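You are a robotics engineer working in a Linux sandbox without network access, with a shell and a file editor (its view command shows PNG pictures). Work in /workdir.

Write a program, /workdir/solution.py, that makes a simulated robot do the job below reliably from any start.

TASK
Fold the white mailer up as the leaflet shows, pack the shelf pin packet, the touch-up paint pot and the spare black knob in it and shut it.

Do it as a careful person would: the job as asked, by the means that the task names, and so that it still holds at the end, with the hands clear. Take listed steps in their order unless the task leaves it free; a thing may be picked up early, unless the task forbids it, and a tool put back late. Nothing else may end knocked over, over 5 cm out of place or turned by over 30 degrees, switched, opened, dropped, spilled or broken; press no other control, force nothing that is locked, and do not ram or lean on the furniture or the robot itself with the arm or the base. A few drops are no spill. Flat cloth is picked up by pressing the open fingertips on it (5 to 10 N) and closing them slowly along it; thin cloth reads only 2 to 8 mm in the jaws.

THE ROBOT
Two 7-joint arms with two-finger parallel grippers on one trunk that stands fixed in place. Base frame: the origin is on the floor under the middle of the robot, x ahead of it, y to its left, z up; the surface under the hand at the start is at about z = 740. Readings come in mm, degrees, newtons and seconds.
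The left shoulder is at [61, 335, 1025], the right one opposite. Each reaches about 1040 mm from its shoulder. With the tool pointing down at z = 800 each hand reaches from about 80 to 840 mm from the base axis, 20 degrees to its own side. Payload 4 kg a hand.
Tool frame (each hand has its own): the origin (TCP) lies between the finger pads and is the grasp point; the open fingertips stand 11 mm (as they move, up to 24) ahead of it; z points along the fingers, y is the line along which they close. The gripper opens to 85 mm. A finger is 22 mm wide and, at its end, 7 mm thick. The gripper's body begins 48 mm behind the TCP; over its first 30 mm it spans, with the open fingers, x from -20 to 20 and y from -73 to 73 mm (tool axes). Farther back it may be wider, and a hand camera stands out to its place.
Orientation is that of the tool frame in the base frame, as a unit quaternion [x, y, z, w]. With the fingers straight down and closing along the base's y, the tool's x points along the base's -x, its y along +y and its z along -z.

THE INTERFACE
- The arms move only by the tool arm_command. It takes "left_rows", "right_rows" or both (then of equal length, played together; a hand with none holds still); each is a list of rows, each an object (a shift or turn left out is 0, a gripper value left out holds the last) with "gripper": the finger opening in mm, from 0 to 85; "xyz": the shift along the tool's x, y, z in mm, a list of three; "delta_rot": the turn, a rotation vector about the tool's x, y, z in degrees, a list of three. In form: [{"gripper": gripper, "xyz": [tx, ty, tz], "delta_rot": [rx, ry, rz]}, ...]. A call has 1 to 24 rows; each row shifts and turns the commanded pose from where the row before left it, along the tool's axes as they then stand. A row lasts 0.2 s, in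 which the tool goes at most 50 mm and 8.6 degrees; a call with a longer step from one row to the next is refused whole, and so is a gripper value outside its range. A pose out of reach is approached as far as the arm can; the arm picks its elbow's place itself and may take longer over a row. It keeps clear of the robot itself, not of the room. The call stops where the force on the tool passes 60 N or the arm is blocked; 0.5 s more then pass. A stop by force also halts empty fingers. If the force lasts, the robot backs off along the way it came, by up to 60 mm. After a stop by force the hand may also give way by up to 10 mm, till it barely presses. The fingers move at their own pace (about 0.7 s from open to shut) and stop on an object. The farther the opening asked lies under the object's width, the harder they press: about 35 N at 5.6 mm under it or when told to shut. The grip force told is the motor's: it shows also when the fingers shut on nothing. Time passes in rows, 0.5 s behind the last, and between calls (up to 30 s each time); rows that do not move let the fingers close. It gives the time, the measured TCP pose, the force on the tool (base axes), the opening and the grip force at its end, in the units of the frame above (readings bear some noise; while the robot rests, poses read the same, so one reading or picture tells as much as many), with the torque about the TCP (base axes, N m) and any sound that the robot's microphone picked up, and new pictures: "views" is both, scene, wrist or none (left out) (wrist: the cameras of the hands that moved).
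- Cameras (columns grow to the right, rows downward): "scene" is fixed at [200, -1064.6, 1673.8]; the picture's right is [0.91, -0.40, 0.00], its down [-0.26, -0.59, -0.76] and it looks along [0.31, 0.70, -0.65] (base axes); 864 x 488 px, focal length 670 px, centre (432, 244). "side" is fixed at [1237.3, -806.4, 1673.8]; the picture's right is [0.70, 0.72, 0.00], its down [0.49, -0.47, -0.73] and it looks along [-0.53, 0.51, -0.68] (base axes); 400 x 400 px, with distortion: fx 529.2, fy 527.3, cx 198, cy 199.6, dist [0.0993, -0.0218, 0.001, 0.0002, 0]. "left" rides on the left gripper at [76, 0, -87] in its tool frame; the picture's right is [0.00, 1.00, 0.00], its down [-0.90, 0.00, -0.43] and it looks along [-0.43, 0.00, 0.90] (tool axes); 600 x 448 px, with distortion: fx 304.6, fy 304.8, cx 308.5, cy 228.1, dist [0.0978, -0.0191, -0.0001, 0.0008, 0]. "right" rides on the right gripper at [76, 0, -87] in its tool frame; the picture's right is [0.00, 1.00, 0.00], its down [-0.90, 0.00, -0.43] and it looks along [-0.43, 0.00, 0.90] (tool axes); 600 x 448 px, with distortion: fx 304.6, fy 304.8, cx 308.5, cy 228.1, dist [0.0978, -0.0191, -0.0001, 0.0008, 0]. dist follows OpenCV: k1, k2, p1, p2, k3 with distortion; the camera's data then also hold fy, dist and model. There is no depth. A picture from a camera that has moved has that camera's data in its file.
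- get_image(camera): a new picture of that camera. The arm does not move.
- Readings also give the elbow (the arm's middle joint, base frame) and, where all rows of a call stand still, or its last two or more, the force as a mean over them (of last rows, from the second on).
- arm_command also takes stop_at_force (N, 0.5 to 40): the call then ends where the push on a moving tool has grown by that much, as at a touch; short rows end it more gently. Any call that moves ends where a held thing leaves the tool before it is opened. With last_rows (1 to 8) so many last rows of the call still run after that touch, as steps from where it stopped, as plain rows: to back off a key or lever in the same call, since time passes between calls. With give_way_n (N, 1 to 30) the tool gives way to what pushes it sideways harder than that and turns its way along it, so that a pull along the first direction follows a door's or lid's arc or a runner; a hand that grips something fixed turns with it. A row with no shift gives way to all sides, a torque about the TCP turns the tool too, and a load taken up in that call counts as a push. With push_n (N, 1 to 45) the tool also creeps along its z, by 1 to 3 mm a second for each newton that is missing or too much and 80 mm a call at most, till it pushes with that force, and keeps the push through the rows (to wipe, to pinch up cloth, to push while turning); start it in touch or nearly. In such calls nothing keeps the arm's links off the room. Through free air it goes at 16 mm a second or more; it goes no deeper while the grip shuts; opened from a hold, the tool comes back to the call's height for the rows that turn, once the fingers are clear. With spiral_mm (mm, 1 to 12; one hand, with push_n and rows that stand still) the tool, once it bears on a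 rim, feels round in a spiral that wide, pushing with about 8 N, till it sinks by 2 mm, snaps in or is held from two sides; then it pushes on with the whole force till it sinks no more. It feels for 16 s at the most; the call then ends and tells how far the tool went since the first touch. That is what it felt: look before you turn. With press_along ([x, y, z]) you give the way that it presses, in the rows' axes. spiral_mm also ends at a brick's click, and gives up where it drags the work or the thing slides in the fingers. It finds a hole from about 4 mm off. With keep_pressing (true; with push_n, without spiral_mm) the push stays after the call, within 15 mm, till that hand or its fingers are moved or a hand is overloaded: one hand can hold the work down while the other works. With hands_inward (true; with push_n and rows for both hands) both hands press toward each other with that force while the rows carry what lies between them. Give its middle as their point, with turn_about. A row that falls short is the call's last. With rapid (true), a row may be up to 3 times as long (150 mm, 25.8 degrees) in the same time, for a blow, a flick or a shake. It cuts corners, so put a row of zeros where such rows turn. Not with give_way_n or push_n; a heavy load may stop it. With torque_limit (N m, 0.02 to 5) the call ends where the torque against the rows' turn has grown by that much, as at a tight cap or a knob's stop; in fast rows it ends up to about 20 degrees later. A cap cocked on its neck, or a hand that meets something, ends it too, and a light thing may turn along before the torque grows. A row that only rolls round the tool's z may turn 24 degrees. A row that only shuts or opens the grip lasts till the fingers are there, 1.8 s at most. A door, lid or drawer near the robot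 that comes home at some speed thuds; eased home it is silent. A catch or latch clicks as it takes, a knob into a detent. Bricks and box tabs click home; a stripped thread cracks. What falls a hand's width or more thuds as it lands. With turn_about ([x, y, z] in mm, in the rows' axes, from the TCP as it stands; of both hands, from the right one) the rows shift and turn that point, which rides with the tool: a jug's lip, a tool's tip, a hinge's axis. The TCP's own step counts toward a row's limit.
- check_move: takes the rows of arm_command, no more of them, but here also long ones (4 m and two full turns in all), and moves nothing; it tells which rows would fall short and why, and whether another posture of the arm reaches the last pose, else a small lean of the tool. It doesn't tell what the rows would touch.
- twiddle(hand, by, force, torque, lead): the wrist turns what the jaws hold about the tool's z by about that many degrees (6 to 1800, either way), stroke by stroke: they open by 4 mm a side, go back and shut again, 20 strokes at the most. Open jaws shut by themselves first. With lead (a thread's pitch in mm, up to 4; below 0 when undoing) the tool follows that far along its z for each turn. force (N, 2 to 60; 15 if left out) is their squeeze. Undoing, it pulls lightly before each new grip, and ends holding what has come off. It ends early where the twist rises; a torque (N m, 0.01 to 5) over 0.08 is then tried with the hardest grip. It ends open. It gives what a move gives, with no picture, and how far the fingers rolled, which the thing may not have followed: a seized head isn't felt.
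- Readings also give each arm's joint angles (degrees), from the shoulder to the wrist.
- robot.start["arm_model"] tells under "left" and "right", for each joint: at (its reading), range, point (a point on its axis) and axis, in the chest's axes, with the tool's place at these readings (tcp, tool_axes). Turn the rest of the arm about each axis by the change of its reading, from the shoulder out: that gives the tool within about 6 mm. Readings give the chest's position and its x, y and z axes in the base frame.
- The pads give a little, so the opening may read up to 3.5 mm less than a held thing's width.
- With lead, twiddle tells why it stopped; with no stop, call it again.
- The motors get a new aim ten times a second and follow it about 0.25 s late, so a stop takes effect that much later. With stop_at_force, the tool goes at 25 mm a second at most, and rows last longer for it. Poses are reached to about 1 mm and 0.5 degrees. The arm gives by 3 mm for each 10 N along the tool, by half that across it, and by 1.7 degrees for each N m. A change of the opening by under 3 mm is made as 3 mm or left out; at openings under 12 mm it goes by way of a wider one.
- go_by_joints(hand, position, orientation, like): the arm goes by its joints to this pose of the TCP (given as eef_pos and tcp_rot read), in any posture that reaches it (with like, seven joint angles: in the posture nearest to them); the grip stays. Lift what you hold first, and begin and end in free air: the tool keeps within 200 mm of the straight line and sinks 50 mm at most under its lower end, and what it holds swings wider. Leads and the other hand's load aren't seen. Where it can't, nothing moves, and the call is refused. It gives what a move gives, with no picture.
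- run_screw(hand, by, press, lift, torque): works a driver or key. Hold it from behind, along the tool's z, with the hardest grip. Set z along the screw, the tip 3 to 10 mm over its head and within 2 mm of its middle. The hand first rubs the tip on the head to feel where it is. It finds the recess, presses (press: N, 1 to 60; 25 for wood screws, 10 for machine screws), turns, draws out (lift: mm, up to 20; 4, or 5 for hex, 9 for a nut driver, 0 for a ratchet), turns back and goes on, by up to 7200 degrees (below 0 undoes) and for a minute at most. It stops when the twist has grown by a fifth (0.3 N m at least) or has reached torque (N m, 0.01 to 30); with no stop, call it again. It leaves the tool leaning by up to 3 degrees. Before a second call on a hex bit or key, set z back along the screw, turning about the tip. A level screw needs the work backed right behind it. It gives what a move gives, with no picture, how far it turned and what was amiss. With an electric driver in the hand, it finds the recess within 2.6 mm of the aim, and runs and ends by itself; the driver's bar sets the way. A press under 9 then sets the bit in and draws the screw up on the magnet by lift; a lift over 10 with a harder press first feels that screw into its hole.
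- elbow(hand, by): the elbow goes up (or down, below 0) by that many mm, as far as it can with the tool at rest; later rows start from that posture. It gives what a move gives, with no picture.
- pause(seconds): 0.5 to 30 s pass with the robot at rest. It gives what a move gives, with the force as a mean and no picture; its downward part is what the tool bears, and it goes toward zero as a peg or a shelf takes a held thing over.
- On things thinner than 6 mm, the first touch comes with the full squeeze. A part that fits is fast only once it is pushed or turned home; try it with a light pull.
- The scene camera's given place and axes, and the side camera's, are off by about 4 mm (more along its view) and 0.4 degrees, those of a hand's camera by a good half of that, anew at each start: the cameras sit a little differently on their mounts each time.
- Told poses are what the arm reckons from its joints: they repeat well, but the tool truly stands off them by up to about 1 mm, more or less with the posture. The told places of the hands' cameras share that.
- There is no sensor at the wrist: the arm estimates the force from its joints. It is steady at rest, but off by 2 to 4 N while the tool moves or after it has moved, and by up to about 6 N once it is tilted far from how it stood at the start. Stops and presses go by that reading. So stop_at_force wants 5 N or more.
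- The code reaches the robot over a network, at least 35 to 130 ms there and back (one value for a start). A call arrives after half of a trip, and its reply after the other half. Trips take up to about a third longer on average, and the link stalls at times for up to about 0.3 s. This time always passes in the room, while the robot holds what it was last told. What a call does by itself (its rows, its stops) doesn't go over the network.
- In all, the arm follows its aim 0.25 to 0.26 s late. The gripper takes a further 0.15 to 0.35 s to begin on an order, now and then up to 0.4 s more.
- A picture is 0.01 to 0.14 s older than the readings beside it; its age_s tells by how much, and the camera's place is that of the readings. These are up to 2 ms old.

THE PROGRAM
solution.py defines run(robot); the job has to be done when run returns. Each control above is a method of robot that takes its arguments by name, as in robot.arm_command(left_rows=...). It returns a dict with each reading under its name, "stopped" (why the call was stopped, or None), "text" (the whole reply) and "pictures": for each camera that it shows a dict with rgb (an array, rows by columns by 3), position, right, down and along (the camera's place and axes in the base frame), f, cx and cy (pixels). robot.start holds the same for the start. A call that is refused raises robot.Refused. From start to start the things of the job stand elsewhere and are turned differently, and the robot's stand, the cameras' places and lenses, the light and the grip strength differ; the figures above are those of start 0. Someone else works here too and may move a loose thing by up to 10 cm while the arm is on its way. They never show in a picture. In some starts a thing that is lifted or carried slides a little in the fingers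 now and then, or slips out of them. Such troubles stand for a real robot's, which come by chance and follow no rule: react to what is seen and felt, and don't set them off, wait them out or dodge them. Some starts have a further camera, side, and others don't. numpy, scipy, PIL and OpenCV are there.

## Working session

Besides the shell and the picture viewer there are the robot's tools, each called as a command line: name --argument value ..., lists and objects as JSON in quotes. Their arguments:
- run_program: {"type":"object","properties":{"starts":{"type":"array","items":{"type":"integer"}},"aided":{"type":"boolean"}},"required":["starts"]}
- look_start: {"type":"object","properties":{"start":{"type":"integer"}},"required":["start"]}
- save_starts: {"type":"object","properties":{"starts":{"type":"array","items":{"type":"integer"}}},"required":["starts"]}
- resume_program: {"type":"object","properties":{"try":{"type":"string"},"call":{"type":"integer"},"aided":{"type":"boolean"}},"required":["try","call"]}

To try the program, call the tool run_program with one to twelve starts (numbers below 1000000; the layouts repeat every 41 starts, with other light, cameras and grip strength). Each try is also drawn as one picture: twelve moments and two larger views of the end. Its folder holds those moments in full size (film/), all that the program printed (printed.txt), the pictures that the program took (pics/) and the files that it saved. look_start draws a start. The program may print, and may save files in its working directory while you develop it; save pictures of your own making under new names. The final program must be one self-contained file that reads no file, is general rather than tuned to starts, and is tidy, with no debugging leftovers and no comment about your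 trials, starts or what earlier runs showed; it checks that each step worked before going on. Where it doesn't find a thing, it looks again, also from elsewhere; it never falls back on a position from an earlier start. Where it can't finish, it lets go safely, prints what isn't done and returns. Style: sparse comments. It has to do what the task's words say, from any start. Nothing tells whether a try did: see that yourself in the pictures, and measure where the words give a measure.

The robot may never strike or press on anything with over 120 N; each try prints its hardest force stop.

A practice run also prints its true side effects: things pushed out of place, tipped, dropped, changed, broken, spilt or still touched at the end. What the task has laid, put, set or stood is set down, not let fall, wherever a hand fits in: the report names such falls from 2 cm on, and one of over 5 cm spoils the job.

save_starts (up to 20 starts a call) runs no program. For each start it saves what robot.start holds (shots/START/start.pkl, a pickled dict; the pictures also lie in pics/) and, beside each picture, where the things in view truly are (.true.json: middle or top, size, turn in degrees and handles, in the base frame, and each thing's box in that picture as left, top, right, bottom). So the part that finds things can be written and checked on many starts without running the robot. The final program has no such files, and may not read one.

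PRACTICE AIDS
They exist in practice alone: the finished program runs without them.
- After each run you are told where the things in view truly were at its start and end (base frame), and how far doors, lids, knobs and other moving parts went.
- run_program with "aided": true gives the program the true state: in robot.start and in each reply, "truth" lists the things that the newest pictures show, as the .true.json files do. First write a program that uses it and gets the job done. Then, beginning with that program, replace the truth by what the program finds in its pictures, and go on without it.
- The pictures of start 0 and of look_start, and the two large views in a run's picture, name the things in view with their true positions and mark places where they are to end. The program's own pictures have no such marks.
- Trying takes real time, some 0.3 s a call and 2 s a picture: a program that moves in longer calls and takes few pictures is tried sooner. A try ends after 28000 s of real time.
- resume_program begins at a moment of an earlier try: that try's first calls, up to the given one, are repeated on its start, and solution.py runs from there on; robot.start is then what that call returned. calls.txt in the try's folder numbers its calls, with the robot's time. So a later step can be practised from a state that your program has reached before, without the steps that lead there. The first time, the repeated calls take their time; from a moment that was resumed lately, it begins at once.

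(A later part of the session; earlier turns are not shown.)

```bash
cd /workdir && cp solution.py tmp/solution_116.py && ./D && cat solution.py
```

```text
import sys; sys.path.insert(0,'/workdir'); import dev
def run(robot):
    dev.AIDED=1; dev.watch(); dev.drive(robot)
```

run_program --starts '[82,46,131,175,217,259,301,344,386,428,471,513]' --aided true

```text
start 82: the program ran to its end; ended at 1059 s after 429 calls; force stops 0; side effects: none; picture: runs/117_start82/film.png
truly, at the start (base frame, mm): white mailer middle [521.0, -255.0, 741.0], turned -112.0 degrees; shelf pin packet middle [543.0, 25.0, 750.0], turned 117.0 degrees; white mailer inside top [525.0, -257.0, 743.0], turned -112.0 degrees; touch-up paint pot middle [624.0, 34.0, 755.0], turned -65.0 degrees; spare black knob middle [468.0, -2.0, 752.0], turned -15.0 degrees; white mailer right outer wall middle [476.0, -364.0, 741.0], turned to -0.0 degrees (shut 90.0, open 0.0); white mailer right wall top middle [464.0, -395.0, 741.0], turned to 0.0 degrees (shut 90.0, open 0.0); white mailer right back ear middle [557.0, -389.0, 741.0], turned to 0.0 degrees (shut 90.0, open 0.0); white mailer right inner wall middle [451.0, -425.0, 741.0], turned to 0.0 degrees (shut 90.0, open 0.0); white mailer right front ear middle [401.0, -325.0, 741.0], turned to -0.0 degrees (shut 90.0, open 0.0); white mailer back wall middle [601.0, -288.0, 741.0], turned to -0.0 degrees (shut 90.0, open 0.0); white mailer right lid wing middle [642.0, -412.0, 741.0], turned to 0.0 degrees (shut 90.0, open 0.0); white mailer front wall middle [442.0, -223.0, 741.0], turned to 0.0 degrees (shut 90.0, open 0.0); white mailer lid middle [679.0, -320.0, 741.0], turned to -0.0 degrees (shut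 90.0, open 0.0); white mailer left outer wall middle [566.0, -146.0, 741.0], turned to -0.0 degrees (shut 90.0, open 0.0); white mailer left back ear middle [641.0, -186.0, 741.0], turned to 0.0 degrees (shut 90.0, open 0.0)
truly, at the end (base frame, mm): white mailer middle [513.0, -48.0, 741.0], turned 180.0 degrees; shelf pin packet middle [512.0, -75.0, 753.0], turned 179.0 degrees; white mailer inside top [513.0, -52.0, 743.0], turned 180.0 degrees; touch-up paint pot middle [538.0, -29.0, 758.0], turned -65.0 degrees; spare black knob middle [485.0, -30.0, 755.0], turned -15.0 degrees; green cloth middle [576.0, -699.0, 741.0], its own corners [[415.0, -889.0, 741.0], [720.0, -887.0, 741.0], [727.0, -522.0, 741.0], [421.0, -524.0, 741.0]], 100% lying open
truly, parts that move: white mailer right outer wall turns from 90 (shut) to 0 (open) degrees: -0 at the start, -0.7 to 90.6 on the way, 89.5 at the end; white mailer right wall top turns from 90 (shut) to 0 (open) degrees: 0 at the start, 0 to 98.9 on the way, 92.1 at the end; white mailer right back ear turns from 90 (shut) to 0 (open) degrees: 0 at the start, -27.8 to 161.1 on the way, 89.5 at the end; white mailer right inner wall turns from 90 (shut) to 0 (open) degrees: 0 at the start, 0 to 109.2 on the way, 87.2 at the end; white mailer right front ear turns from 90 (shut) to 0 (open) degrees: -0 at the start, -42 to 158.5 on the way, 89.5 at the end; white mailer back wall turns from 90 (shut) to 0 (open) degrees: -0 at the start, -0 to 147.9 on the way, 91 at the end; white mailer right lid wing turns from 90 (shut) to 0 (open) degrees: 0 at the start, -15.3 to 156.7 on the way, 91.6 at the end; white mailer front wall turns from 90 (shut) to 0 (open) degrees: 0 at the start, 0 to 150.2 on the way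, 89.4 at the end

start 46: the program ran to its end; ended at 1076 s after 452 calls; force stops 0; side effects: none; picture: runs/117_start46/film.png
truly, at the start (base frame, mm): white mailer middle [496.0, -158.0, 741.0], turned -85.0 degrees; shelf pin packet middle [417.0, 128.0, 750.0], turned -61.0 degrees; white mailer inside top [500.0, -158.0, 743.0], turned -85.0 degrees; touch-up paint pot middle [665.0, 72.0, 755.0], turned 151.0 degrees; spare black knob middle [578.0, 119.0, 752.0], turned 141.0 degrees; white mailer right outer wall middle [505.0, -276.0, 741.0], turned to -0.0 degrees (shut 90.0, open 0.0); white mailer right wall top middle [508.0, -309.0, 741.0], turned to 0.0 degrees (shut 90.0, open 0.0); white mailer right front ear middle [420.0, -275.0, 741.0], turned to -0.0 degrees (shut 90.0, open 0.0); white mailer right back ear middle [589.0, -261.0, 741.0], turned to 0.0 degrees (shut 90.0, open 0.0); white mailer front wall middle [410.0, -165.0, 741.0], turned to 0.0 degrees (shut 90.0, open 0.0); white mailer back wall middle [582.0, -151.0, 741.0], turned to -0.0 degrees (shut 90.0, open 0.0); white mailer left inner wall middle [481.0, 24.0, 741.0], turned to 0.0 degrees (shut 90.0, open 0.0); white mailer right inner wall middle [511.0, -341.0, 741.0], turned to 0.0 degrees (shut 90.0, open 0.0); white mailer left wall top middle [484.0, -8.0, 741.0], turned to 0.0 degrees (shut 90.0, open 0.0); white mailer left outer wall middle [486.0, -41.0, 741.0], turned to -0.0 degrees (shut 90.0, open 0.0); white mailer right lid wing middle [674.0, -243.0, 741.0], turned to 0.0 degrees (shut 90.0, open 0.0)
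truly, at the end (base frame, mm): white mailer middle [477.0, -77.0, 741.0], turned -180.0 degrees; shelf pin packet middle [472.0, -103.0, 753.0], turned -91.0 degrees; white mailer inside top [477.0, -81.0, 743.0], turned -180.0 degrees; touch-up paint pot middle [504.0, -55.0, 758.0], turned 119.0 degrees; spare black knob middle [448.0, -55.0, 755.0], turned 141.0 degrees; green cloth middle [526.0, -599.0, 741.0], its own corners [[365.0, -789.0, 741.0], [670.0, -787.0, 741.0], [677.0, -422.0, 741.0], [371.0, -424.0, 741.0]], 100% lying open
truly, parts that move: white mailer right outer wall turns from 90 (shut) to 0 (open) degrees: -0 at the start, -1 to 90.5 on the way, 89.5 at the end; white mailer right wall top turns from 90 (shut) to 0 (open) degrees: 0 at the start, -0.2 to 99 on the way, 91.8 at the end; white mailer right front ear turns from 90 (shut) to 0 (open) degrees: -0 at the start, -43.8 to 156.4 on the way, 89.5 at the end; white mailer right back ear turns from 90 (shut) to 0 (open) degrees: 0 at the start, -52.6 to 166.8 on the way, 89.5 at the end; white mailer front wall turns from 90 (shut) to 0 (open) degrees: 0 at the start, 0 to 150.7 on the way, 89.4 at the end; white mailer back wall turns from 90 (shut) to 0 (open) degrees: -0 at the start, -0.1 to 154.3 on the way, 90.9 at the end; white mailer left inner wall turns from 90 (shut) to 0 (open) degrees: 0 at the start, 0 to 109.7 on the way, 89.6 at the end; white mailer right inner wall turns from 90 (shut) to 0 (open) degrees: 0 at the start, -0.1 to 109.4 on the way, 87.5 at the end

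start 131: the program ran to its end; ended at 1073 s after 437 calls; force stops 0; side effects: none; picture: runs/117_start131/film.png
truly, at the start (base frame, mm): white mailer middle [659.0, -74.0, 741.0], turned 146.0 degrees; shelf pin packet middle [665.0, 178.0, 750.0], turned -28.0 degrees; white mailer inside top [657.0, -77.0, 743.0], turned 146.0 degrees; touch-up paint pot middle [465.0, 183.0, 755.0], turned 16.0 degrees; spare black knob middle [742.0, 176.0, 752.0], turned -45.0 degrees; white mailer right lid wing middle [482.0, -162.0, 741.0], turned to 0.0 degrees (shut 90.0, open 0.0); white mailer lid middle [565.0, -216.0, 741.0], turned to -0.0 degrees (shut 90.0, open 0.0); white mailer tuck flap middle [520.0, -283.0, 741.0], turned to -0.0 degrees (shut 90.0, open 0.0); white mailer right inner wall middle [506.0, 28.0, 741.0], turned to 0.0 degrees (shut 90.0, open 0.0); white mailer right front ear middle [614.0, 58.0, 741.0], turned to -0.0 degrees (shut 90.0, open 0.0); white mailer right back ear middle [521.0, -84.0, 741.0], turned to 0.0 degrees (shut 90.0, open 0.0); white mailer back wall middle [611.0, -146.0, 741.0], turned to -0.0 degrees (shut 90.0, open 0.0); white mailer right wall top middle [533.0, 10.0, 741.0], turned to 0.0 degrees (shut 90.0, open 0.0); white mailer left lid wing middle [647.0, -271.0, 741.0], turned to 0.0 degrees (shut 90.0, open 0.0); white mailer right outer wall middle [561.0, -8.0, 741.0], turned to -0.0 degrees (shut 90.0, open 0.0); white mailer left back ear middle [704.0, -205.0, 741.0], turned to 0.0 degrees (shut 90.0, open 0.0)
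truly, at the end (base frame, mm): white mailer middle [560.0, 2.0, 741.0], turned 180.0 degrees; shelf pin packet middle [560.0, -24.0, 753.0], turned -90.0 degrees; white mailer inside top [560.0, -2.0, 743.0], turned 180.0 degrees; touch-up paint pot middle [587.0, 21.0, 758.0], turned 22.0 degrees; spare black knob middle [535.0, 19.0, 755.0], turned 166.0 degrees; green cloth middle [626.0, -549.0, 741.0], its own corners [[465.0, -739.0, 741.0], [770.0, -737.0, 741.0], [777.0, -372.0, 741.0], [471.0, -374.0, 741.0]], 100% lying open; filler tub middle [555.0, -797.0, 761.0], turned -90.0 degrees; stain bottle middle [643.0, -797.0, 773.0], turned -90.0 degrees
truly, parts that move: white mailer right lid wing turns from 90 (shut) to 0 (open) degrees: 0 at the start, -15.9 to 159.6 on the way, 93.9 at the end; white mailer lid turns from 90 (shut) to 0 (open) degrees: -0 at the start, -4.4 to 91.4 on the way, 91.4 at the end; white mailer tuck flap turns from 90 (shut) to 0 (open) degrees: -0 at the start, -1.3 to 102 on the way, 88.1 at the end; white mailer right inner wall turns from 90 (shut) to 0 (open) degrees: 0 at the start, 0 to 109.2 on the way, 88 at the end; white mailer right front ear turns from 90 (shut) to 0 (open) degrees: -0 at the start, -38.5 to 157.8 on the way, 89.5 at the end; white mailer right back ear turns from 90 (shut) to 0 (open) degrees: 0 at the start, -45.8 to 165.1 on the way, 89.8 at the end; white mailer back wall turns from 90 (shut) to 0 (open) degrees: -0 at the start, -0 to 152.4 on the way, 91 at the end; white mailer right wall top turns from 90 (shut) to 0 (open) degrees: 0 at the start, 0 to 99 on the way, 91.3 at the end

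start 175: the program ran to its end; ended at 1135 s after 472 calls; force stops 0; side effects: none; picture: runs/117_start175/film.png
truly, at the start (base frame, mm): white mailer middle [497.0, -114.0, 741.0], turned -82.0 degrees; shelf pin packet middle [713.0, 190.0, 750.0], turned 58.0 degrees; white mailer inside top [501.0, -113.0, 743.0], turned -82.0 degrees; touch-up paint pot middle [641.0, 102.0, 755.0], turned -179.0 degrees; spare black knob middle [583.0, 137.0, 752.0], turned -2.0 degrees; white mailer back wall middle [583.0, -102.0, 741.0], turned to -0.0 degrees (shut 90.0, open 0.0); white mailer right outer wall middle [513.0, -230.0, 741.0], turned to -0.0 degrees (shut 90.0, open 0.0); white mailer right back ear middle [596.0, -211.0, 741.0], turned to 0.0 degrees (shut 90.0, open 0.0); white mailer right wall top middle [517.0, -263.0, 741.0], turned to 0.0 degrees (shut 90.0, open 0.0); white mailer front wall middle [412.0, -125.0, 741.0], turned to 0.0 degrees (shut 90.0, open 0.0); white mailer right front ear middle [428.0, -234.0, 741.0], turned to -0.0 degrees (shut 90.0, open 0.0); white mailer right inner wall middle [521.0, -295.0, 741.0], turned to 0.0 degrees (shut 90.0, open 0.0); white mailer lid middle [666.0, -91.0, 741.0], turned to -0.0 degrees (shut 90.0, open 0.0); white mailer left outer wall middle [481.0, 3.0, 741.0], turned to -0.0 degrees (shut 90.0, open 0.0); white mailer right lid wing middle [680.0, -189.0, 741.0], turned to 0.0 degrees (shut 90.0, open 0.0); white mailer left back ear middle [566.0, 7.0, 741.0], turned to 0.0 degrees (shut 90.0, open 0.0)
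truly, at the end (base frame, mm): white mailer middle [468.0, -75.0, 741.0], turned -180.0 degrees; shelf pin packet middle [465.0, -103.0, 753.0], turned -90.0 degrees; white mailer inside top [468.0, -79.0, 743.0], turned -180.0 degrees; touch-up paint pot middle [492.0, -54.0, 758.0], turned 151.0 degrees; spare black knob middle [439.0, -52.0, 755.0], turned -5.0 degrees; green cloth middle [526.0, -549.0, 741.0], its own corners [[365.0, -739.0, 741.0], [670.0, -737.0, 741.0], [677.0, -372.0, 741.0], [371.0, -374.0, 741.0]], 100% lying open; stain bottle middle [543.0, -797.0, 773.0], turned -90.0 degrees; roller sleeve middle [625.0, -797.0, 778.0], turned 90.0 degrees; filler tub middle [455.0, -797.0, 761.0], turned -90.0 degrees
truly, parts that move: white mailer back wall turns from 90 (shut) to 0 (open) degrees: -0 at the start, -0.2 to 155.4 on the way, 91 at the end; white mailer right outer wall turns from 90 (shut) to 0 (open) degrees: -0 at the start, -0.2 to 90.5 on the way, 89.5 at the end; white mailer right back ear turns from 90 (shut) to 0 (open) degrees: 0 at the start, -56.1 to 167.7 on the way, 89.6 at the end; white mailer right wall top turns from 90 (shut) to 0 (open) degrees: 0 at the start, -0.2 to 99 on the way, 92.5 at the end; white mailer front wall turns from 90 (shut) to 0 (open) degrees: 0 at the start, 0 to 139.1 on the way, 89.4 at the end; white mailer right front ear turns from 90 (shut) to 0 (open) degrees: -0 at the start, -8.8 to 155.5 on the way, 89.5 at the end; white mailer right inner wall turns from 90 (shut) to 0 (open) degrees: 0 at the start, -0.1 to 108.6 on the way, 86.8 at the end; white mailer lid turns from 90 (shut) to 0 (open) degrees: -0 at the start, -3.7 to 91.4 on the way, 91.4 at the end

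start 217: the program ran to its end; ended at 1074 s after 435 calls; force stops 0; side effects: none; picture: runs/117_start217/film.png
truly, at the start (base frame, mm): white mailer middle [473.0, -111.0, 741.0], turned -79.0 degrees; shelf pin packet middle [476.0, 164.0, 750.0], turned 8.0 degrees; white mailer inside top [477.0, -110.0, 743.0], turned -79.0 degrees; touch-up paint pot middle [380.0, 191.0, 755.0], turned -66.0 degrees; spare black knob middle [709.0, 188.0, 752.0], turned -57.0 degrees; white mailer right outer wall middle [495.0, -227.0, 741.0], turned to -0.0 degrees (shut 90.0, open 0.0); white mailer right wall top middle [501.0, -259.0, 741.0], turned to 0.0 degrees (shut 90.0, open 0.0); white mailer right back ear middle [576.0, -203.0, 741.0], turned to 0.0 degrees (shut 90.0, open 0.0); white mailer left inner wall middle [439.0, 69.0, 741.0], turned to 0.0 degrees (shut 90.0, open 0.0); white mailer right inner wall middle [507.0, -291.0, 741.0], turned to 0.0 degrees (shut 90.0, open 0.0); white mailer right front ear middle [410.0, -234.0, 741.0], turned to -0.0 degrees (shut 90.0, open 0.0); white mailer back wall middle [558.0, -95.0, 741.0], turned to -0.0 degrees (shut 90.0, open 0.0); white mailer left wall top middle [445.0, 37.0, 741.0], turned to 0.0 degrees (shut 90.0, open 0.0); white mailer front wall middle [389.0, -127.0, 741.0], turned to 0.0 degrees (shut 90.0, open 0.0); white mailer right lid wing middle [659.0, -176.0, 741.0], turned to 0.0 degrees (shut 90.0, open 0.0); white mailer left back ear middle [536.0, 13.0, 741.0], turned to 0.0 degrees (shut 90.0, open 0.0)
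truly, at the end (base frame, mm): white mailer middle [475.0, -74.0, 741.0], turned 180.0 degrees; shelf pin packet middle [474.0, -100.0, 753.0], turned 90.0 degrees; white mailer inside top [474.0, -78.0, 743.0], turned 180.0 degrees; touch-up paint pot middle [499.0, -55.0, 758.0], turned -67.0 degrees; spare black knob middle [445.0, -53.0, 755.0], turned 122.0 degrees; green cloth middle [526.0, -549.0, 741.0], its own corners [[365.0, -739.0, 741.0], [670.0, -738.0, 741.0], [676.0, -373.0, 741.0], [371.0, -374.0, 741.0]], 100% lying open; stain bottle middle [543.0, -797.0, 773.0], turned -90.0 degrees; roller sleeve middle [625.0, -797.0, 778.0], turned 90.0 degrees; filler tub middle [455.0, -797.0, 761.0], turned -90.0 degrees
truly, parts that move: white mailer right outer wall turns from 90 (shut) to 0 (open) degrees: -0 at the start, -0.3 to 90.6 on the way, 89.5 at the end; white mailer right wall top turns from 90 (shut) to 0 (open) degrees: 0 at the start, 0 to 99 on the way, 91.3 at the end; white mailer right back ear turns from 90 (shut) to 0 (open) degrees: 0 at the start, -46.9 to 162.3 on the way, 89.5 at the end; white mailer left inner wall turns from 90 (shut) to 0 (open) degrees: 0 at the start, 0 to 109.4 on the way, 89.1 at the end; white mailer right inner wall turns from 90 (shut) to 0 (open) degrees: 0 at the start, 0 to 109.8 on the way, 88 at the end; white mailer right front ear turns from 90 (shut) to 0 (open) degrees: -0 at the start, -45.1 to 158.4 on the way, 89.5 at the end; white mailer back wall turns from 90 (shut) to 0 (open) degrees: -0 at the start, -0.2 to 152.7 on the way, 90.9 at the end; white mailer left wall top turns from 90 (shut) to 0 (open) degrees: 0 at the start, 0 to 98.7 on the way, 90.2 at the end

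start 259: the program ran to its end; ended at 1089 s after 440 calls; force stops 0; side effects: none; picture: runs/117_start259/film.png
truly, at the start (base frame, mm): white mailer middle [539.0, -255.0, 742.0], turned -150.0 degrees; shelf pin packet middle [444.0, -66.0, 750.0], turned -128.0 degrees; white mailer inside top [541.0, -259.0, 743.0], turned -150.0 degrees; touch-up paint pot middle [678.0, 30.0, 755.0], turned 23.0 degrees; spare black knob middle [499.0, 14.0, 752.0], turned 158.0 degrees; white mailer right outer wall middle [437.0, -314.0, 742.0], turned to -0.0 degrees (shut 90.0, open 0.0); white mailer right wall top middle [408.0, -330.0, 742.0], turned to 0.0 degrees (shut 90.0, open 0.0); white mailer right inner wall middle [380.0, -346.0, 742.0], turned to 0.0 degrees (shut 90.0, open 0.0); white mailer right front ear middle [402.0, -237.0, 742.0], turned to -0.0 degrees (shut 90.0, open 0.0); white mailer right back ear middle [486.0, -383.0, 742.0], turned to -0.0 degrees (shut 90.0, open 0.0); white mailer front wall middle [497.0, -181.0, 742.0], turned to 0.0 degrees (shut 90.0, open 0.0); white mailer back wall middle [582.0, -330.0, 742.0], turned to 0.1 degrees (shut 90.0, open 0.0); white mailer right lid wing middle [539.0, -453.0, 742.0], turned to -0.0 degrees (shut 90.0, open 0.0); white mailer lid middle [624.0, -403.0, 742.0], turned to 0.3 degrees (shut 90.0, open 0.0); white mailer left outer wall middle [642.0, -197.0, 742.0], turned to -0.0 degrees (shut 90.0, open 0.0); white mailer left front ear middle [593.0, -127.0, 742.0], turned to -0.0 degrees (shut 90.0, open 0.0)
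truly, at the end (base frame, mm): white mailer middle [475.0, -78.0, 741.0], turned 180.0 degrees; shelf pin packet middle [474.0, -106.0, 753.0], turned -90.0 degrees; white mailer inside top [475.0, -82.0, 743.0], turned 180.0 degrees; touch-up paint pot middle [502.0, -60.0, 758.0], turned -129.0 degrees; spare black knob middle [447.0, -61.0, 755.0], turned 158.0 degrees; green cloth middle [526.0, -700.0, 741.0], its own corners [[365.0, -889.0, 741.0], [670.0, -887.0, 741.0], [673.0, -522.0, 741.0], [374.0, -526.0, 741.0]], 100% lying open
truly, parts that move: white mailer right outer wall turns from 90 (shut) to 0 (open) degrees: -0 at the start, -2.5 to 90.5 on the way, 89.5 at the end; white mailer right wall top turns from 90 (shut) to 0 (open) degrees: 0 at the start, -0.8 to 98.8 on the way, 91.4 at the end; white mailer right inner wall turns from 90 (shut) to 0 (open) degrees: 0 at the start, 0 to 108.9 on the way, 87.9 at the end; white mailer right front ear turns from 90 (shut) to 0 (open) degrees: -0 at the start, -39.8 to 152.1 on the way, 89.5 at the end; white mailer right back ear turns from 90 (shut) to 0 (open) degrees: -0 at the start, -45.8 to 171.1 on the way, 89.5 at the end; white mailer front wall turns from 90 (shut) to 0 (open) degrees: 0 at the start, 0 to 149.7 on the way, 89.4 at the end; white mailer back wall turns from 90 (shut) to 0 (open) degrees: 0.1 at the start, -0.1 to 152.4 on the way, 90.9 at the end; white mailer right lid wing turns from 90 (shut) to 0 (open) degrees: -0 at the start, -15.4 to 165.9 on the way, 98.1 at the end

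start 301: the program ran to its end; ended at 1098 s after 440 calls; force stops 0; side effects: none; picture: runs/117_start301/film.png
truly, at the start (base frame, mm): white mailer middle [483.0, -175.0, 741.0], turned -66.0 degrees; shelf pin packet middle [672.0, 40.0, 750.0], turned 98.0 degrees; white mailer inside top [486.0, -173.0, 743.0], turned -66.0 degrees; touch-up paint pot middle [540.0, 87.0, 755.0], turned -138.0 degrees; spare black knob middle [471.0, 123.0, 752.0], turned -49.0 degrees; white mailer right front ear middle [450.0, -309.0, 741.0], turned to -0.0 degrees (shut 90.0, open 0.0); white mailer right outer wall middle [531.0, -283.0, 741.0], turned to -0.0 degrees (shut 90.0, open 0.0); white mailer right wall top middle [544.0, -313.0, 741.0], turned to 0.0 degrees (shut 90.0, open 0.0); white mailer front wall middle [404.0, -209.0, 741.0], turned to 0.0 degrees (shut 90.0, open 0.0); white mailer right inner wall middle [557.0, -342.0, 741.0], turned to 0.0 degrees (shut 90.0, open 0.0); white mailer right back ear middle [605.0, -241.0, 741.0], turned to 0.0 degrees (shut 90.0, open 0.0); white mailer back wall middle [562.0, -140.0, 741.0], turned to -0.0 degrees (shut 90.0, open 0.0); white mailer left front ear middle [361.0, -108.0, 741.0], turned to -0.0 degrees (shut 90.0, open 0.0); white mailer left outer wall middle [435.0, -67.0, 741.0], turned to -0.0 degrees (shut 90.0, open 0.0); white mailer left inner wall middle [409.0, -7.0, 741.0], turned to 0.0 degrees (shut 90.0, open 0.0); white mailer left lid wing middle [600.0, -15.0, 741.0], turned to 0.0 degrees (shut 90.0, open 0.0)
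truly, at the end (base frame, mm): white mailer middle [461.0, -74.0, 741.0], turned 180.0 degrees; shelf pin packet middle [458.0, -101.0, 753.0], turned -1.0 degrees; white mailer inside top [461.0, -78.0, 743.0], turned 180.0 degrees; touch-up paint pot middle [484.0, -56.0, 758.0], turned -154.0 degrees; spare black knob middle [430.0, -55.0, 755.0], turned -49.0 degrees; green cloth middle [526.0, -599.0, 741.0], its own corners [[365.0, -789.0, 741.0], [670.0, -787.0, 741.0], [677.0, -422.0, 741.0], [371.0, -424.0, 741.0]], 100% lying open
truly, parts that move: white mailer right front ear turns from 90 (shut) to 0 (open) degrees: -0 at the start, -45.4 to 155.7 on the way, 89.5 at the end; white mailer right outer wall turns from 90 (shut) to 0 (open) degrees: -0 at the start, -0.3 to 90.5 on the way, 89.5 at the end; white mailer right wall top turns from 90 (shut) to 0 (open) degrees: 0 at the start, 0 to 99 on the way, 92.7 at the end; white mailer front wall turns from 90 (shut) to 0 (open) degrees: 0 at the start, 0 to 151.1 on the way, 89.5 at the end; white mailer right inner wall turns from 90 (shut) to 0 (open) degrees: 0 at the start, 0 to 109.6 on the way, 86.6 at the end; white mailer right back ear turns from 90 (shut) to 0 (open) degrees: 0 at the start, -52.3 to 165.7 on the way, 89.5 at the end; white mailer back wall turns from 90 (shut) to 0 (open) degrees: -0 at the start, -0.1 to 154.3 on the way, 90.9 at the end; white mailer left front ear turns from 90 (shut) to 0 (open) degrees: -0 at the start, -45.4 to 157.3 on the way, 89.5 at the end

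start 344: the program ran to its end; ended at 1096 s after 443 calls; force stops 0; side effects: none; picture: runs/117_start344/film.png
truly, at the start (base frame, mm): white mailer middle [492.0, -115.0, 741.0], turned -99.0 degrees; shelf pin packet middle [487.0, 152.0, 750.0], turned 124.0 degrees; white mailer inside top [496.0, -116.0, 743.0], turned -99.0 degrees; touch-up paint pot middle [735.0, 49.0, 755.0], turned -33.0 degrees; spare black knob middle [630.0, 142.0, 752.0], turned 153.0 degrees; white mailer right outer wall middle [475.0, -232.0, 741.0], turned to -0.0 degrees (shut 90.0, open 0.0); white mailer right back ear middle [559.0, -237.0, 741.0], turned to 0.0 degrees (shut 90.0, open 0.0); white mailer back wall middle [578.0, -128.0, 741.0], turned to -0.0 degrees (shut 90.0, open 0.0); white mailer right wall top middle [470.0, -264.0, 741.0], turned to 0.0 degrees (shut 90.0, open 0.0); white mailer right front ear middle [392.0, -211.0, 741.0], turned to -0.0 degrees (shut 90.0, open 0.0); white mailer right inner wall middle [465.0, -296.0, 741.0], turned to 0.0 degrees (shut 90.0, open 0.0); white mailer front wall middle [408.0, -102.0, 741.0], turned to 0.0 degrees (shut 90.0, open 0.0); white mailer right lid wing middle [647.0, -239.0, 741.0], turned to 0.0 degrees (shut 90.0, open 0.0); white mailer lid middle [661.0, -141.0, 741.0], turned to -0.0 degrees (shut 90.0, open 0.0); white mailer left back ear middle [593.0, -19.0, 741.0], turned to 0.0 degrees (shut 90.0, open 0.0); white mailer left outer wall middle [510.0, 2.0, 741.0], turned to -0.0 degrees (shut 90.0, open 0.0)
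truly, at the end (base frame, mm): white mailer middle [505.0, -58.0, 741.0], turned -180.0 degrees; shelf pin packet middle [507.0, -83.0, 753.0], turned 91.0 degrees; white mailer inside top [505.0, -62.0, 743.0], turned -180.0 degrees; touch-up paint pot middle [526.0, -38.0, 758.0], turned -46.0 degrees; spare black knob middle [473.0, -37.0, 755.0], turned 154.0 degrees; green cloth middle [576.0, -599.0, 741.0], its own corners [[415.0, -789.0, 741.0], [720.0, -788.0, 741.0], [726.0, -423.0, 741.0], [421.0, -424.0, 741.0]], 100% lying open
truly, parts that move: white mailer right outer wall turns from 90 (shut) to 0 (open) degrees: -0 at the start, -0.7 to 90.6 on the way, 89.5 at the end; white mailer right back ear turns from 90 (shut) to 0 (open) degrees: 0 at the start, -27.8 to 159.7 on the way, 89.5 at the end; white mailer back wall turns from 90 (shut) to 0 (open) degrees: -0 at the start, -0 to 148.2 on the way, 90.9 at the end; white mailer right wall top turns from 90 (shut) to 0 (open) degrees: 0 at the start, -0.2 to 99.2 on the way, 91.7 at the end; white mailer right front ear turns from 90 (shut) to 0 (open) degrees: -0 at the start, -41.5 to 161.7 on the way, 89.5 at the end; white mailer right inner wall turns from 90 (shut) to 0 (open) degrees: 0 at the start, -0.1 to 109.4 on the way, 87.6 at the end; white mailer front wall turns from 90 (shut) to 0 (open) degrees: 0 at the start, 0 to 150.1 on the way, 89.5 at the end; white mailer right lid wing turns from 90 (shut) to 0 (open) degrees: 0 at the start, -15 to 163.7 on the way, 96 at the end

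start 386: the program ran to its end; ended at 1072 s after 431 calls; force stops 0; side effects: none; picture: runs/117_start386/film.png
truly, at the start (base frame, mm): white mailer middle [612.0, -31.0, 741.0], turned -180.0 degrees; shelf pin packet middle [455.0, 154.0, 750.0], turned -17.0 degrees; white mailer inside top [612.0, -35.0, 743.0], turned -180.0 degrees; touch-up paint pot middle [424.0, 92.0, 755.0], turned 14.0 degrees; spare black knob middle [631.0, 155.0, 752.0], turned -131.0 degrees; white mailer right back ear middle [502.0, -116.0, 741.0], turned to 0.0 degrees (shut 90.0, open 0.0); white mailer right wall top middle [461.0, -31.0, 741.0], turned to 0.0 degrees (shut 90.0, open 0.0); white mailer right inner wall middle [429.0, -31.0, 741.0], turned to 0.0 degrees (shut 90.0, open 0.0); white mailer right outer wall middle [494.0, -31.0, 741.0], turned to -0.0 degrees (shut 90.0, open 0.0); white mailer right lid wing middle [514.0, -202.0, 741.0], turned to 0.0 degrees (shut 90.0, open 0.0); white mailer right front ear middle [502.0, 54.0, 741.0], turned to -0.0 degrees (shut 90.0, open 0.0); white mailer back wall middle [612.0, -117.0, 741.0], turned to -0.0 degrees (shut 90.0, open 0.0); white mailer lid middle [612.0, -201.0, 741.0], turned to -0.0 degrees (shut 90.0, open 0.0); white mailer front wall middle [612.0, 55.0, 741.0], turned to 0.0 degrees (shut 90.0, open 0.0); white mailer tuck flap middle [613.0, -282.0, 741.0], turned to -0.0 degrees (shut 90.0, open 0.0); white mailer left back ear middle [722.0, -115.0, 741.0], turned to 0.0 degrees (shut 90.0, open 0.0)
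truly, at the end (base frame, mm): white mailer middle [524.0, -36.0, 741.0], turned 180.0 degrees; shelf pin packet middle [523.0, -60.0, 753.0], turned -2.0 degrees; white mailer inside top [524.0, -40.0, 743.0], turned 180.0 degrees; touch-up paint pot middle [553.0, -14.0, 758.0], turned 13.0 degrees; spare black knob middle [500.0, -14.0, 755.0], turned -131.0 degrees; green cloth middle [576.0, -599.0, 741.0], its own corners [[415.0, -789.0, 741.0], [720.0, -788.0, 741.0], [726.0, -423.0, 741.0], [421.0, -424.0, 741.0]], 100% lying open
truly, parts that move: white mailer right back ear turns from 90 (shut) to 0 (open) degrees: 0 at the start, -48.2 to 157.7 on the way, 89.5 at the end; white mailer right wall top turns from 90 (shut) to 0 (open) degrees: 0 at the start, 0 to 99.2 on the way, 90 at the end; white mailer right inner wall turns from 90 (shut) to 0 (open) degrees: 0 at the start, 0 to 109.6 on the way, 89.3 at the end; white mailer right outer wall turns from 90 (shut) to 0 (open) degrees: -0 at the start, -0.3 to 90.5 on the way, 89.5 at the end; white mailer right lid wing turns from 90 (shut) to 0 (open) degrees: 0 at the start, -15.7 to 163.2 on the way, 96.6 at the end; white mailer right front ear turns from 90 (shut) to 0 (open) degrees: -0 at the start, -40 to 161.6 on the way, 89.5 at the end; white mailer back wall turns from 90 (shut) to 0 (open) degrees: -0 at the start, -0.1 to 153.1 on the way, 90.9 at the end; white mailer lid turns from 90 (shut) to 0 (open) degrees: -0 at the start, -4.8 to 91.5 on the way, 91.5 at the end

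start 428: the program ran to its end; ended at 1144 s after 468 calls; force stops 0; side effects: none; picture: runs/117_start428/film.png
truly, at the start (base frame, mm): white mailer middle [561.0, -133.0, 741.0], turned -61.0 degrees; shelf pin packet middle [654.0, 114.0, 750.0], turned -67.0 degrees; white mailer inside top [564.0, -131.0, 743.0], turned -61.0 degrees; touch-up paint pot middle [441.0, 112.0, 755.0], turned 32.0 degrees; spare black knob middle [588.0, 77.0, 752.0], turned 115.0 degrees; white mailer front wall middle [486.0, -175.0, 741.0], turned to 0.0 degrees (shut 90.0, open 0.0); white mailer right front ear middle [541.0, -270.0, 741.0], turned to -0.0 degrees (shut 90.0, open 0.0); white mailer right outer wall middle [618.0, -236.0, 741.0], turned to -0.0 degrees (shut 90.0, open 0.0); white mailer left front ear middle [433.0, -79.0, 741.0], turned to -0.0 degrees (shut 90.0, open 0.0); white mailer right wall top middle [635.0, -265.0, 741.0], turned to 0.0 degrees (shut 90.0, open 0.0); white mailer right inner wall middle [650.0, -293.0, 741.0], turned to 0.0 degrees (shut 90.0, open 0.0); white mailer left outer wall middle [503.0, -30.0, 741.0], turned to -0.0 degrees (shut 90.0, open 0.0); white mailer back wall middle [636.0, -91.0, 741.0], turned to -0.0 degrees (shut 90.0, open 0.0); white mailer right back ear middle [688.0, -188.0, 741.0], turned to 0.0 degrees (shut 90.0, open 0.0); white mailer left wall top middle [487.0, -2.0, 741.0], turned to 0.0 degrees (shut 90.0, open 0.0); white mailer left back ear middle [581.0, 4.0, 741.0], turned to 0.0 degrees (shut 90.0, open 0.0)
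truly, at the end (base frame, mm): white mailer middle [505.0, -56.0, 741.0], turned -180.0 degrees; shelf pin packet middle [501.0, -83.0, 753.0], turned -90.0 degrees; white mailer inside top [505.0, -60.0, 743.0], turned -180.0 degrees; touch-up paint pot middle [531.0, -35.0, 758.0], turned 31.0 degrees; spare black knob middle [477.0, -34.0, 755.0], turned 96.0 degrees; green cloth middle [576.0, -649.0, 741.0], its own corners [[415.0, -839.0, 741.0], [720.0, -838.0, 741.0], [726.0, -473.0, 741.0], [421.0, -474.0, 741.0]], 100% lying open
truly, parts that move: white mailer front wall turns from 90 (shut) to 0 (open) degrees: 0 at the start, 0 to 150.5 on the way, 89.4 at the end; white mailer right front ear turns from 90 (shut) to 0 (open) degrees: -0 at the start, -43 to 161.8 on the way, 89.5 at the end; white mailer right outer wall turns from 90 (shut) to 0 (open) degrees: -0 at the start, -0.7 to 90.6 on the way, 89.5 at the end; white mailer left front ear turns from 90 (shut) to 0 (open) degrees: -0 at the start, -43 to 158.9 on the way, 89.5 at the end; white mailer right wall top turns from 90 (shut) to 0 (open) degrees: 0 at the start, 0 to 99.2 on the way, 90.1 at the end; white mailer right inner wall turns from 90 (shut) to 0 (open) degrees: 0 at the start, 0 to 109.7 on the way, 89.2 at the end; white mailer left outer wall turns from 90 (shut) to 0 (open) degrees: -0 at the start, -0.1 to 90.6 on the way, 89.5 at the end; white mailer back wall turns from 90 (shut) to 0 (open) degrees: -0 at the start, -0.3 to 148.4 on the way, 91 at the end

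start 471: the program ran to its end; ended at 1161 s after 492 calls; force stops 0; side effects: none; picture: runs/117_start471/film.png
truly, at the start (base frame, mm): white mailer middle [535.0, -126.0, 742.0], turned 156.0 degrees; shelf pin packet middle [500.0, 121.0, 750.0], turned 91.0 degrees; white mailer inside top [533.0, -130.0, 743.0], turned 156.0 degrees; touch-up paint pot middle [619.0, 157.0, 755.0], turned 63.0 degrees; spare black knob middle [429.0, 75.0, 752.0], turned 26.0 degrees; white mailer back wall middle [500.0, -205.0, 742.0], turned to 0.3 degrees (shut 90.0, open 0.0); white mailer lid middle [466.0, -282.0, 742.0], turned to 0.4 degrees (shut 90.0, open 0.0); white mailer left back ear middle [601.0, -248.0, 742.0], turned to -0.0 degrees (shut 90.0, open 0.0); white mailer right back ear middle [400.0, -159.0, 742.0], turned to -0.0 degrees (shut 90.0, open 0.0); white mailer left lid wing middle [556.0, -322.0, 743.0], turned to 0.2 degrees (shut 90.0, open 0.0); white mailer right lid wing middle [375.0, -243.0, 742.0], turned to -0.0 degrees (shut 90.0, open 0.0); white mailer tuck flap middle [434.0, -356.0, 743.0], turned to 0.0 degrees (shut 90.0, open 0.0); white mailer left outer wall middle [643.0, -173.0, 742.0], turned to -0.0 degrees (shut 90.0, open 0.0); white mailer right outer wall middle [427.0, -78.0, 742.0], turned to 0.0 degrees (shut 90.0, open 0.0); white mailer right front ear middle [468.0, -4.0, 741.0], turned to 0.0 degrees (shut 90.0, open 0.0); white mailer left wall top middle [673.0, -187.0, 742.0], turned to 0.0 degrees (shut 90.0, open 0.0)
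truly, at the end (base frame, mm): white mailer middle [517.0, -42.0, 741.0], turned -180.0 degrees; shelf pin packet middle [518.0, -68.0, 753.0], turned 90.0 degrees; white mailer inside top [517.0, -46.0, 743.0], turned -180.0 degrees; touch-up paint pot middle [544.0, -21.0, 758.0], turned 63.0 degrees; spare black knob middle [491.0, -23.0, 755.0], turned 26.0 degrees; green cloth middle [576.0, -549.0, 741.0], its own corners [[415.0, -739.0, 741.0], [720.0, -737.0, 741.0], [726.0, -372.0, 741.0], [422.0, -373.0, 741.0]], 100% lying open; filler tub middle [505.0, -797.0, 761.0], turned -90.0 degrees; stain bottle middle [593.0, -797.0, 773.0], turned -90.0 degrees; roller sleeve middle [675.0, -797.0, 778.0], turned 90.0 degrees
truly, parts that move: white mailer back wall turns from 90 (shut) to 0 (open) degrees: 0.3 at the start, -0.1 to 154.6 on the way, 90.9 at the end; white mailer lid turns from 90 (shut) to 0 (open) degrees: 0.4 at the start, -5.7 to 91.5 on the way, 91.5 at the end; white mailer left back ear turns from 90 (shut) to 0 (open) degrees: -0 at the start, -53.5 to 154 on the way, 89.5 at the end; white mailer right back ear turns from 90 (shut) to 0 (open) degrees: -0 at the start, -53.5 to 162.8 on the way, 89.5 at the end; white mailer left lid wing turns from 90 (shut) to 0 (open) degrees: 0.2 at the start, -15.4 to 159.3 on the way, 93.6 at the end; white mailer right lid wing turns from 90 (shut) to 0 (open) degrees: -0 at the start, -15.8 to 164.7 on the way, 96 at the end; white mailer tuck flap turns from 90 (shut) to 0 (open) degrees: 0 at the start, -0.2 to 117.9 on the way, 88 at the end; white mailer left outer wall turns from 90 (shut) to 0 (open) degrees: -0 at the start, -0.4 to 90.6 on the way, 89.5 at the end

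start 513: the program ran to its end; ended at 1136 s after 456 calls; force stops 0; side effects: none; picture: runs/117_start513/film.png
truly, at the start (base frame, mm): white mailer middle [522.0, -139.0, 741.0], turned 66.0 degrees; shelf pin packet middle [572.0, 147.0, 750.0], turned 124.0 degrees; white mailer inside top [519.0, -137.0, 743.0], turned 66.0 degrees; touch-up paint pot middle [666.0, 126.0, 755.0], turned -174.0 degrees; spare black knob middle [473.0, 82.0, 752.0], turned -77.0 degrees; white mailer left outer wall middle [474.0, -247.0, 741.0], turned to -0.0 degrees (shut 90.0, open 0.0); white mailer left wall top middle [461.0, -277.0, 741.0], turned to 0.0 degrees (shut 90.0, open 0.0); white mailer left inner wall middle [448.0, -306.0, 741.0], turned to 0.0 degrees (shut 90.0, open 0.0); white mailer left front ear middle [555.0, -274.0, 741.0], turned to -0.0 degrees (shut 90.0, open 0.0); white mailer left back ear middle [400.0, -205.0, 741.0], turned to 0.0 degrees (shut 90.0, open 0.0); white mailer front wall middle [601.0, -174.0, 741.0], turned to 0.0 degrees (shut 90.0, open 0.0); white mailer back wall middle [444.0, -104.0, 741.0], turned to -0.0 degrees (shut 90.0, open 0.0); white mailer left lid wing middle [326.0, -159.0, 741.0], turned to 0.0 degrees (shut 90.0, open 0.0); white mailer lid middle [367.0, -69.0, 741.0], turned to -0.0 degrees (shut 90.0, open 0.0); white mailer right outer wall middle [570.0, -31.0, 741.0], turned to -0.0 degrees (shut 90.0, open 0.0); white mailer right front ear middle [644.0, -73.0, 741.0], turned to -0.0 degrees (shut 90.0, open 0.0)
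truly, at the end (base frame, mm): white mailer middle [468.0, -75.0, 741.0], turned -180.0 degrees; shelf pin packet middle [467.0, -102.0, 753.0], turned 90.0 degrees; white mailer inside top [468.0, -79.0, 743.0], turned -180.0 degrees; touch-up paint pot middle [492.0, -51.0, 758.0], turned -24.0 degrees; spare black knob middle [440.0, -54.0, 755.0], turned -78.0 degrees; green cloth middle [526.0, -599.0, 741.0], its own corners [[365.0, -789.0, 741.0], [670.0, -787.0, 741.0], [677.0, -422.0, 741.0], [371.0, -424.0, 741.0]], 100% lying open
truly, parts that move: white mailer left outer wall turns from 90 (shut) to 0 (open) degrees: -0 at the start, -0 to 90.5 on the way, 89.5 at the end; white mailer left wall top turns from 90 (shut) to 0 (open) degrees: 0 at the start, 0 to 98.3 on the way, 90.5 at the end; white mailer left inner wall turns from 90 (shut) to 0 (open) degrees: 0 at the start, 0 to 109.9 on the way, 88.8 at the end; white mailer left front ear turns from 90 (shut) to 0 (open) degrees: -0 at the start, -36.8 to 158.2 on the way, 89.5 at the end; white mailer left back ear turns from 90 (shut) to 0 (open) degrees: 0 at the start, -51.8 to 156.8 on the way, 89.5 at the end; white mailer front wall turns from 90 (shut) to 0 (open) degrees: 0 at the start, 0 to 149 on the way, 89.4 at the end; white mailer back wall turns from 90 (shut) to 0 (open) degrees: -0 at the start, -0 to 154.1 on the way, 91 at the end; white mailer left lid wing turns from 90 (shut) to 0 (open) degrees: 0 at the start, -15.5 to 156.7 on the way, 92.5 at the end
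```

```bash
cd /workdir && ./S 117; grep -h "front=" runs/117_start175/log.txt runs/116_start4/log.txt
```

```text
== 117_start46 drags 2 changed [0, 0, 2824, 1909, 1350]
While trying to pack the shelf pin packet: stopped in row 5 (left hand): the held thing left the tool; the commanded pose is now the measured one
DONE 449
END w+=98
== 117_start82 drags 2 changed [0, 2969, 1774, 1203]
DONE 427
END w-=96
== 117_start131 drags 1 changed [0, 2802, 0, 1818, 1074]
   lag #70 hold_down/bear left [ 2.5 -1.9 20.1] 39 [ 25  57 -43 111 100  58  46]
While trying to pack the paint pot: the paint pot is not between the fingers
   MOVED paint pot 97 [459.5  85.5]
DONE 435
END
== 117_start175 drags 3 changed [0, 2881, 2129, 1399]
   J#24 look/travel right [ 381. -307. 1060.] [ 30.  10. -17.] [-108   23 -124  112   16   63   10]
   lag #115 hold_down/bear left [ 1.3 -0.6 17.8] 40 [ 42  54 -44 121  94  65  27]
DONE 470
END w+=96
== 117_start217 drags 3 changed [0, 2866, 1889, 1289]
   lag #87 hold_down/bear left [ 2.4 -1.1 16.9] 39 [ 40  55 -44 123  96  65  26]
DONE 433
END
== 117_start259 drags 2 changed [0, 2704, 1838, 1240]
DONE 438
END w+=98 w-=96
== 117_start301 drags 3 changed [0, 3035, 1792, 1330]
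DONE 438
END
== 117_start344 drags 2 changed [0, 2932, 1729, 1220]
   J#23 look/travel right [ 381. -307. 1060.] [ 30.  10. -17.] [-109   24 -124  112   16   63   11]
DONE 441
END w+=96
== 117_start386 drags 1 changed [0, 3004, 1907, 1316]
   J#23 look/travel right [ 381. -307. 1060.] [ 30.  10. -17.] [-109   23 -125  112   16   63   10]
DONE 429
END w+=97
== 117_start428 drags 3 changed [0, 3059, 2089, 0, 1418]
#190 is_locked 519,-163,90 q0.82 o-=85 | err [0.7 4.3 0.3] bw=88 Liw=88 Low=90 Lwt=91
   MOVED shelf pin packet 85 [676.   32.5]
While trying to pack the black knob: stopped in row 4 (left hand): the held thing left the tool; the commanded pose is now the measured one
   MOVED black knob 34 [555.  76.]
DONE 466
END w+=95 w-=96
== 117_start471 drags 2 changed [0, 0, 2962, 2169, 1197]
   J#24 look/travel right [ 381. -307. 1060.] [ 30.  10. -17.] [-109   23 -124  111   16   63   11]
While trying to pack the shelf pin packet: the shelf pin packet is not between the fingers
   MOVED shelf pin packet 66 [558.5  87. ]
   lag #467 tuck_in/ease left [-0.4 -1.4  7.1] 5 [  6  51 -44  85  27  47 -52]
DONE 490
END w+=96
== 117_start513 drags 3 changed [0, 2827, 2121, 1236]
DONE 454
END w+=95
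#94 stands 488,-52,-178 q0.96 front=82 | err [-2.1 -1.7  0.2] fw=82
#79 stands 537,-157,-178 q0.94 front=88 | err [-1.3 -2.8  0.2] fw=87 Lfe=-13 Rfe=-13
```

```bash
cd /workdir && awk 'length>124 {print FILENAME":"FNR": "$0}' src/*.py
```

```text
src/d_mailer.py:165:             ring = cv2.dilate(low, np.ones((9, 9), np.uint8)) * (1 - low) * (1 - cv2.dilate(high, np.ones((7, 7), np.uint8)))
src/e_things.py:47:         means.append(score / max(sum(cv2.mean(abs(like), c)[0] * cv2.countNonZero(c) for like, c in zip(likes, covers)), 150))
src/f_route.py:30:         lengths = [np.linalg.norm(self.table.cells + turn(UP, yaw) @ wrist - SHOULDER[hand], axis=2) for hand, wrist in wrists]
src/f_route.py:59:                 least = ndimage.grey_erosion(ndimage.grey_erosion(ahead[0], structure=-stride[:, None]), structure=-stride[None])
src/g_bench.py:57:             self.arms.move({hand: [reachable(hand, self.arms.shifted(hand, UP * rise[hand]))] for hand in hands if rise[hand] > 20})
src/g_bench.py:96:                       [('left', 480, 150, 20), ('left', 760, 170, -20), ('right', 480, -250, 30), ('right', 760, -150, 20)]):
src/g_bench.py:131:             expected, views = self.box, [self.glance(hand, 0, y)] + [self.glance(hand, *eye, at=(0, 0)) for eye in also or []]
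src/h_fold.py:26:             if abs(wrap(bearing_of(tips[0] - tips[1]) - 90)) > 52 or np.linalg.norm(tips - start.out(ends), axis=1).max() > 150:
src/h_fold.py:29:             atts = [aim(90 * SIDE[hand], np.interp(tip[0], [560, 700], [85, 120]) * SIDE[hand], 24) for hand, tip in zip(HANDS, tips)]
src/h_fold.py:40:         points = [vec(*p, 3) for p in whole((72, -88), (76, -46), (76, 46), (62, 112), (60, 205), (104, -76), (104, 76), (135, 0))]
src/h_fold.py:122:         self.go('right', *[self.touch(30, y, z, aim(90, 90, lean)) for y, z, lean in ((100, 1.5, 35), (55, 3, 35), (3, 7, 35))], step=8)
src/h_fold.py:212:         self.go(hand, self.flap_spot(hinge, -25, 12), *[self.flap_spot(hinge, a) for a in np.linspace(-10, most, 14)], step=10)
src/h_fold.py:257:             return at(85 - 45 * sind(a) + 6 * cosd(a), 60 + 45 * cosd(a) + 3 * sind(a), np.interp(a, [20, 110], [45, 5]), 52)
src/i_pack.py:28:         return Spot(place + (height + up) * UP, aim(bearing, bearing, self.lean), vec(0, 0, fingertip(self.width) - depth), grip)
src/i_pack.py:70:         for place, height in [(p, 330) for p in places] + [(vec(x, y, TABLE), 450) for y in (120, -120) for x in (500, 720)]:
src/i_pack.py:84:         gaps = [np.max([abs(x) - 92, abs(y) - 62, z - np.where(y > -5, 230, 65)], 0), self.table.at(self.table.standing, points)]
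src/i_pack.py:102:             return min(self.room(hold, frame.origin, bearing), 20) - 0.01 * abs(roll - 450) - 0.6 * (hold.lean - HOLDS[name][0])
src/i_pack.py:104:         return max(((Hold(name, width, lean), bearing) for bearing, width in ways for lean in (HOLDS[name][0], 38)), key=merit)
src/i_pack.py:151:             place = max(nearer, key=lambda p: min(self.room(hold, p, bearing), 30, self.table.at(self.table.inside, [p])[0] - 20))
src/k_job.py:22:                     self.go(hand, reachable(hand, self.arms.shifted(hand, -90 * matrix(self.arms.att[hand])[:, 2])), step=15)
src/k_job.py:58:         yield 'raise the front wall', self.front_wall, partial(self.stands, 'right', 'front', 68, y=70, also=[(0, -60, 400)])
src/k_job.py:63:             yield f'fold the lid wing on the {hand}', partial(self.wing, hand), partial(self.stands, hand, ('wing', SIDE[hand]), 75)
```

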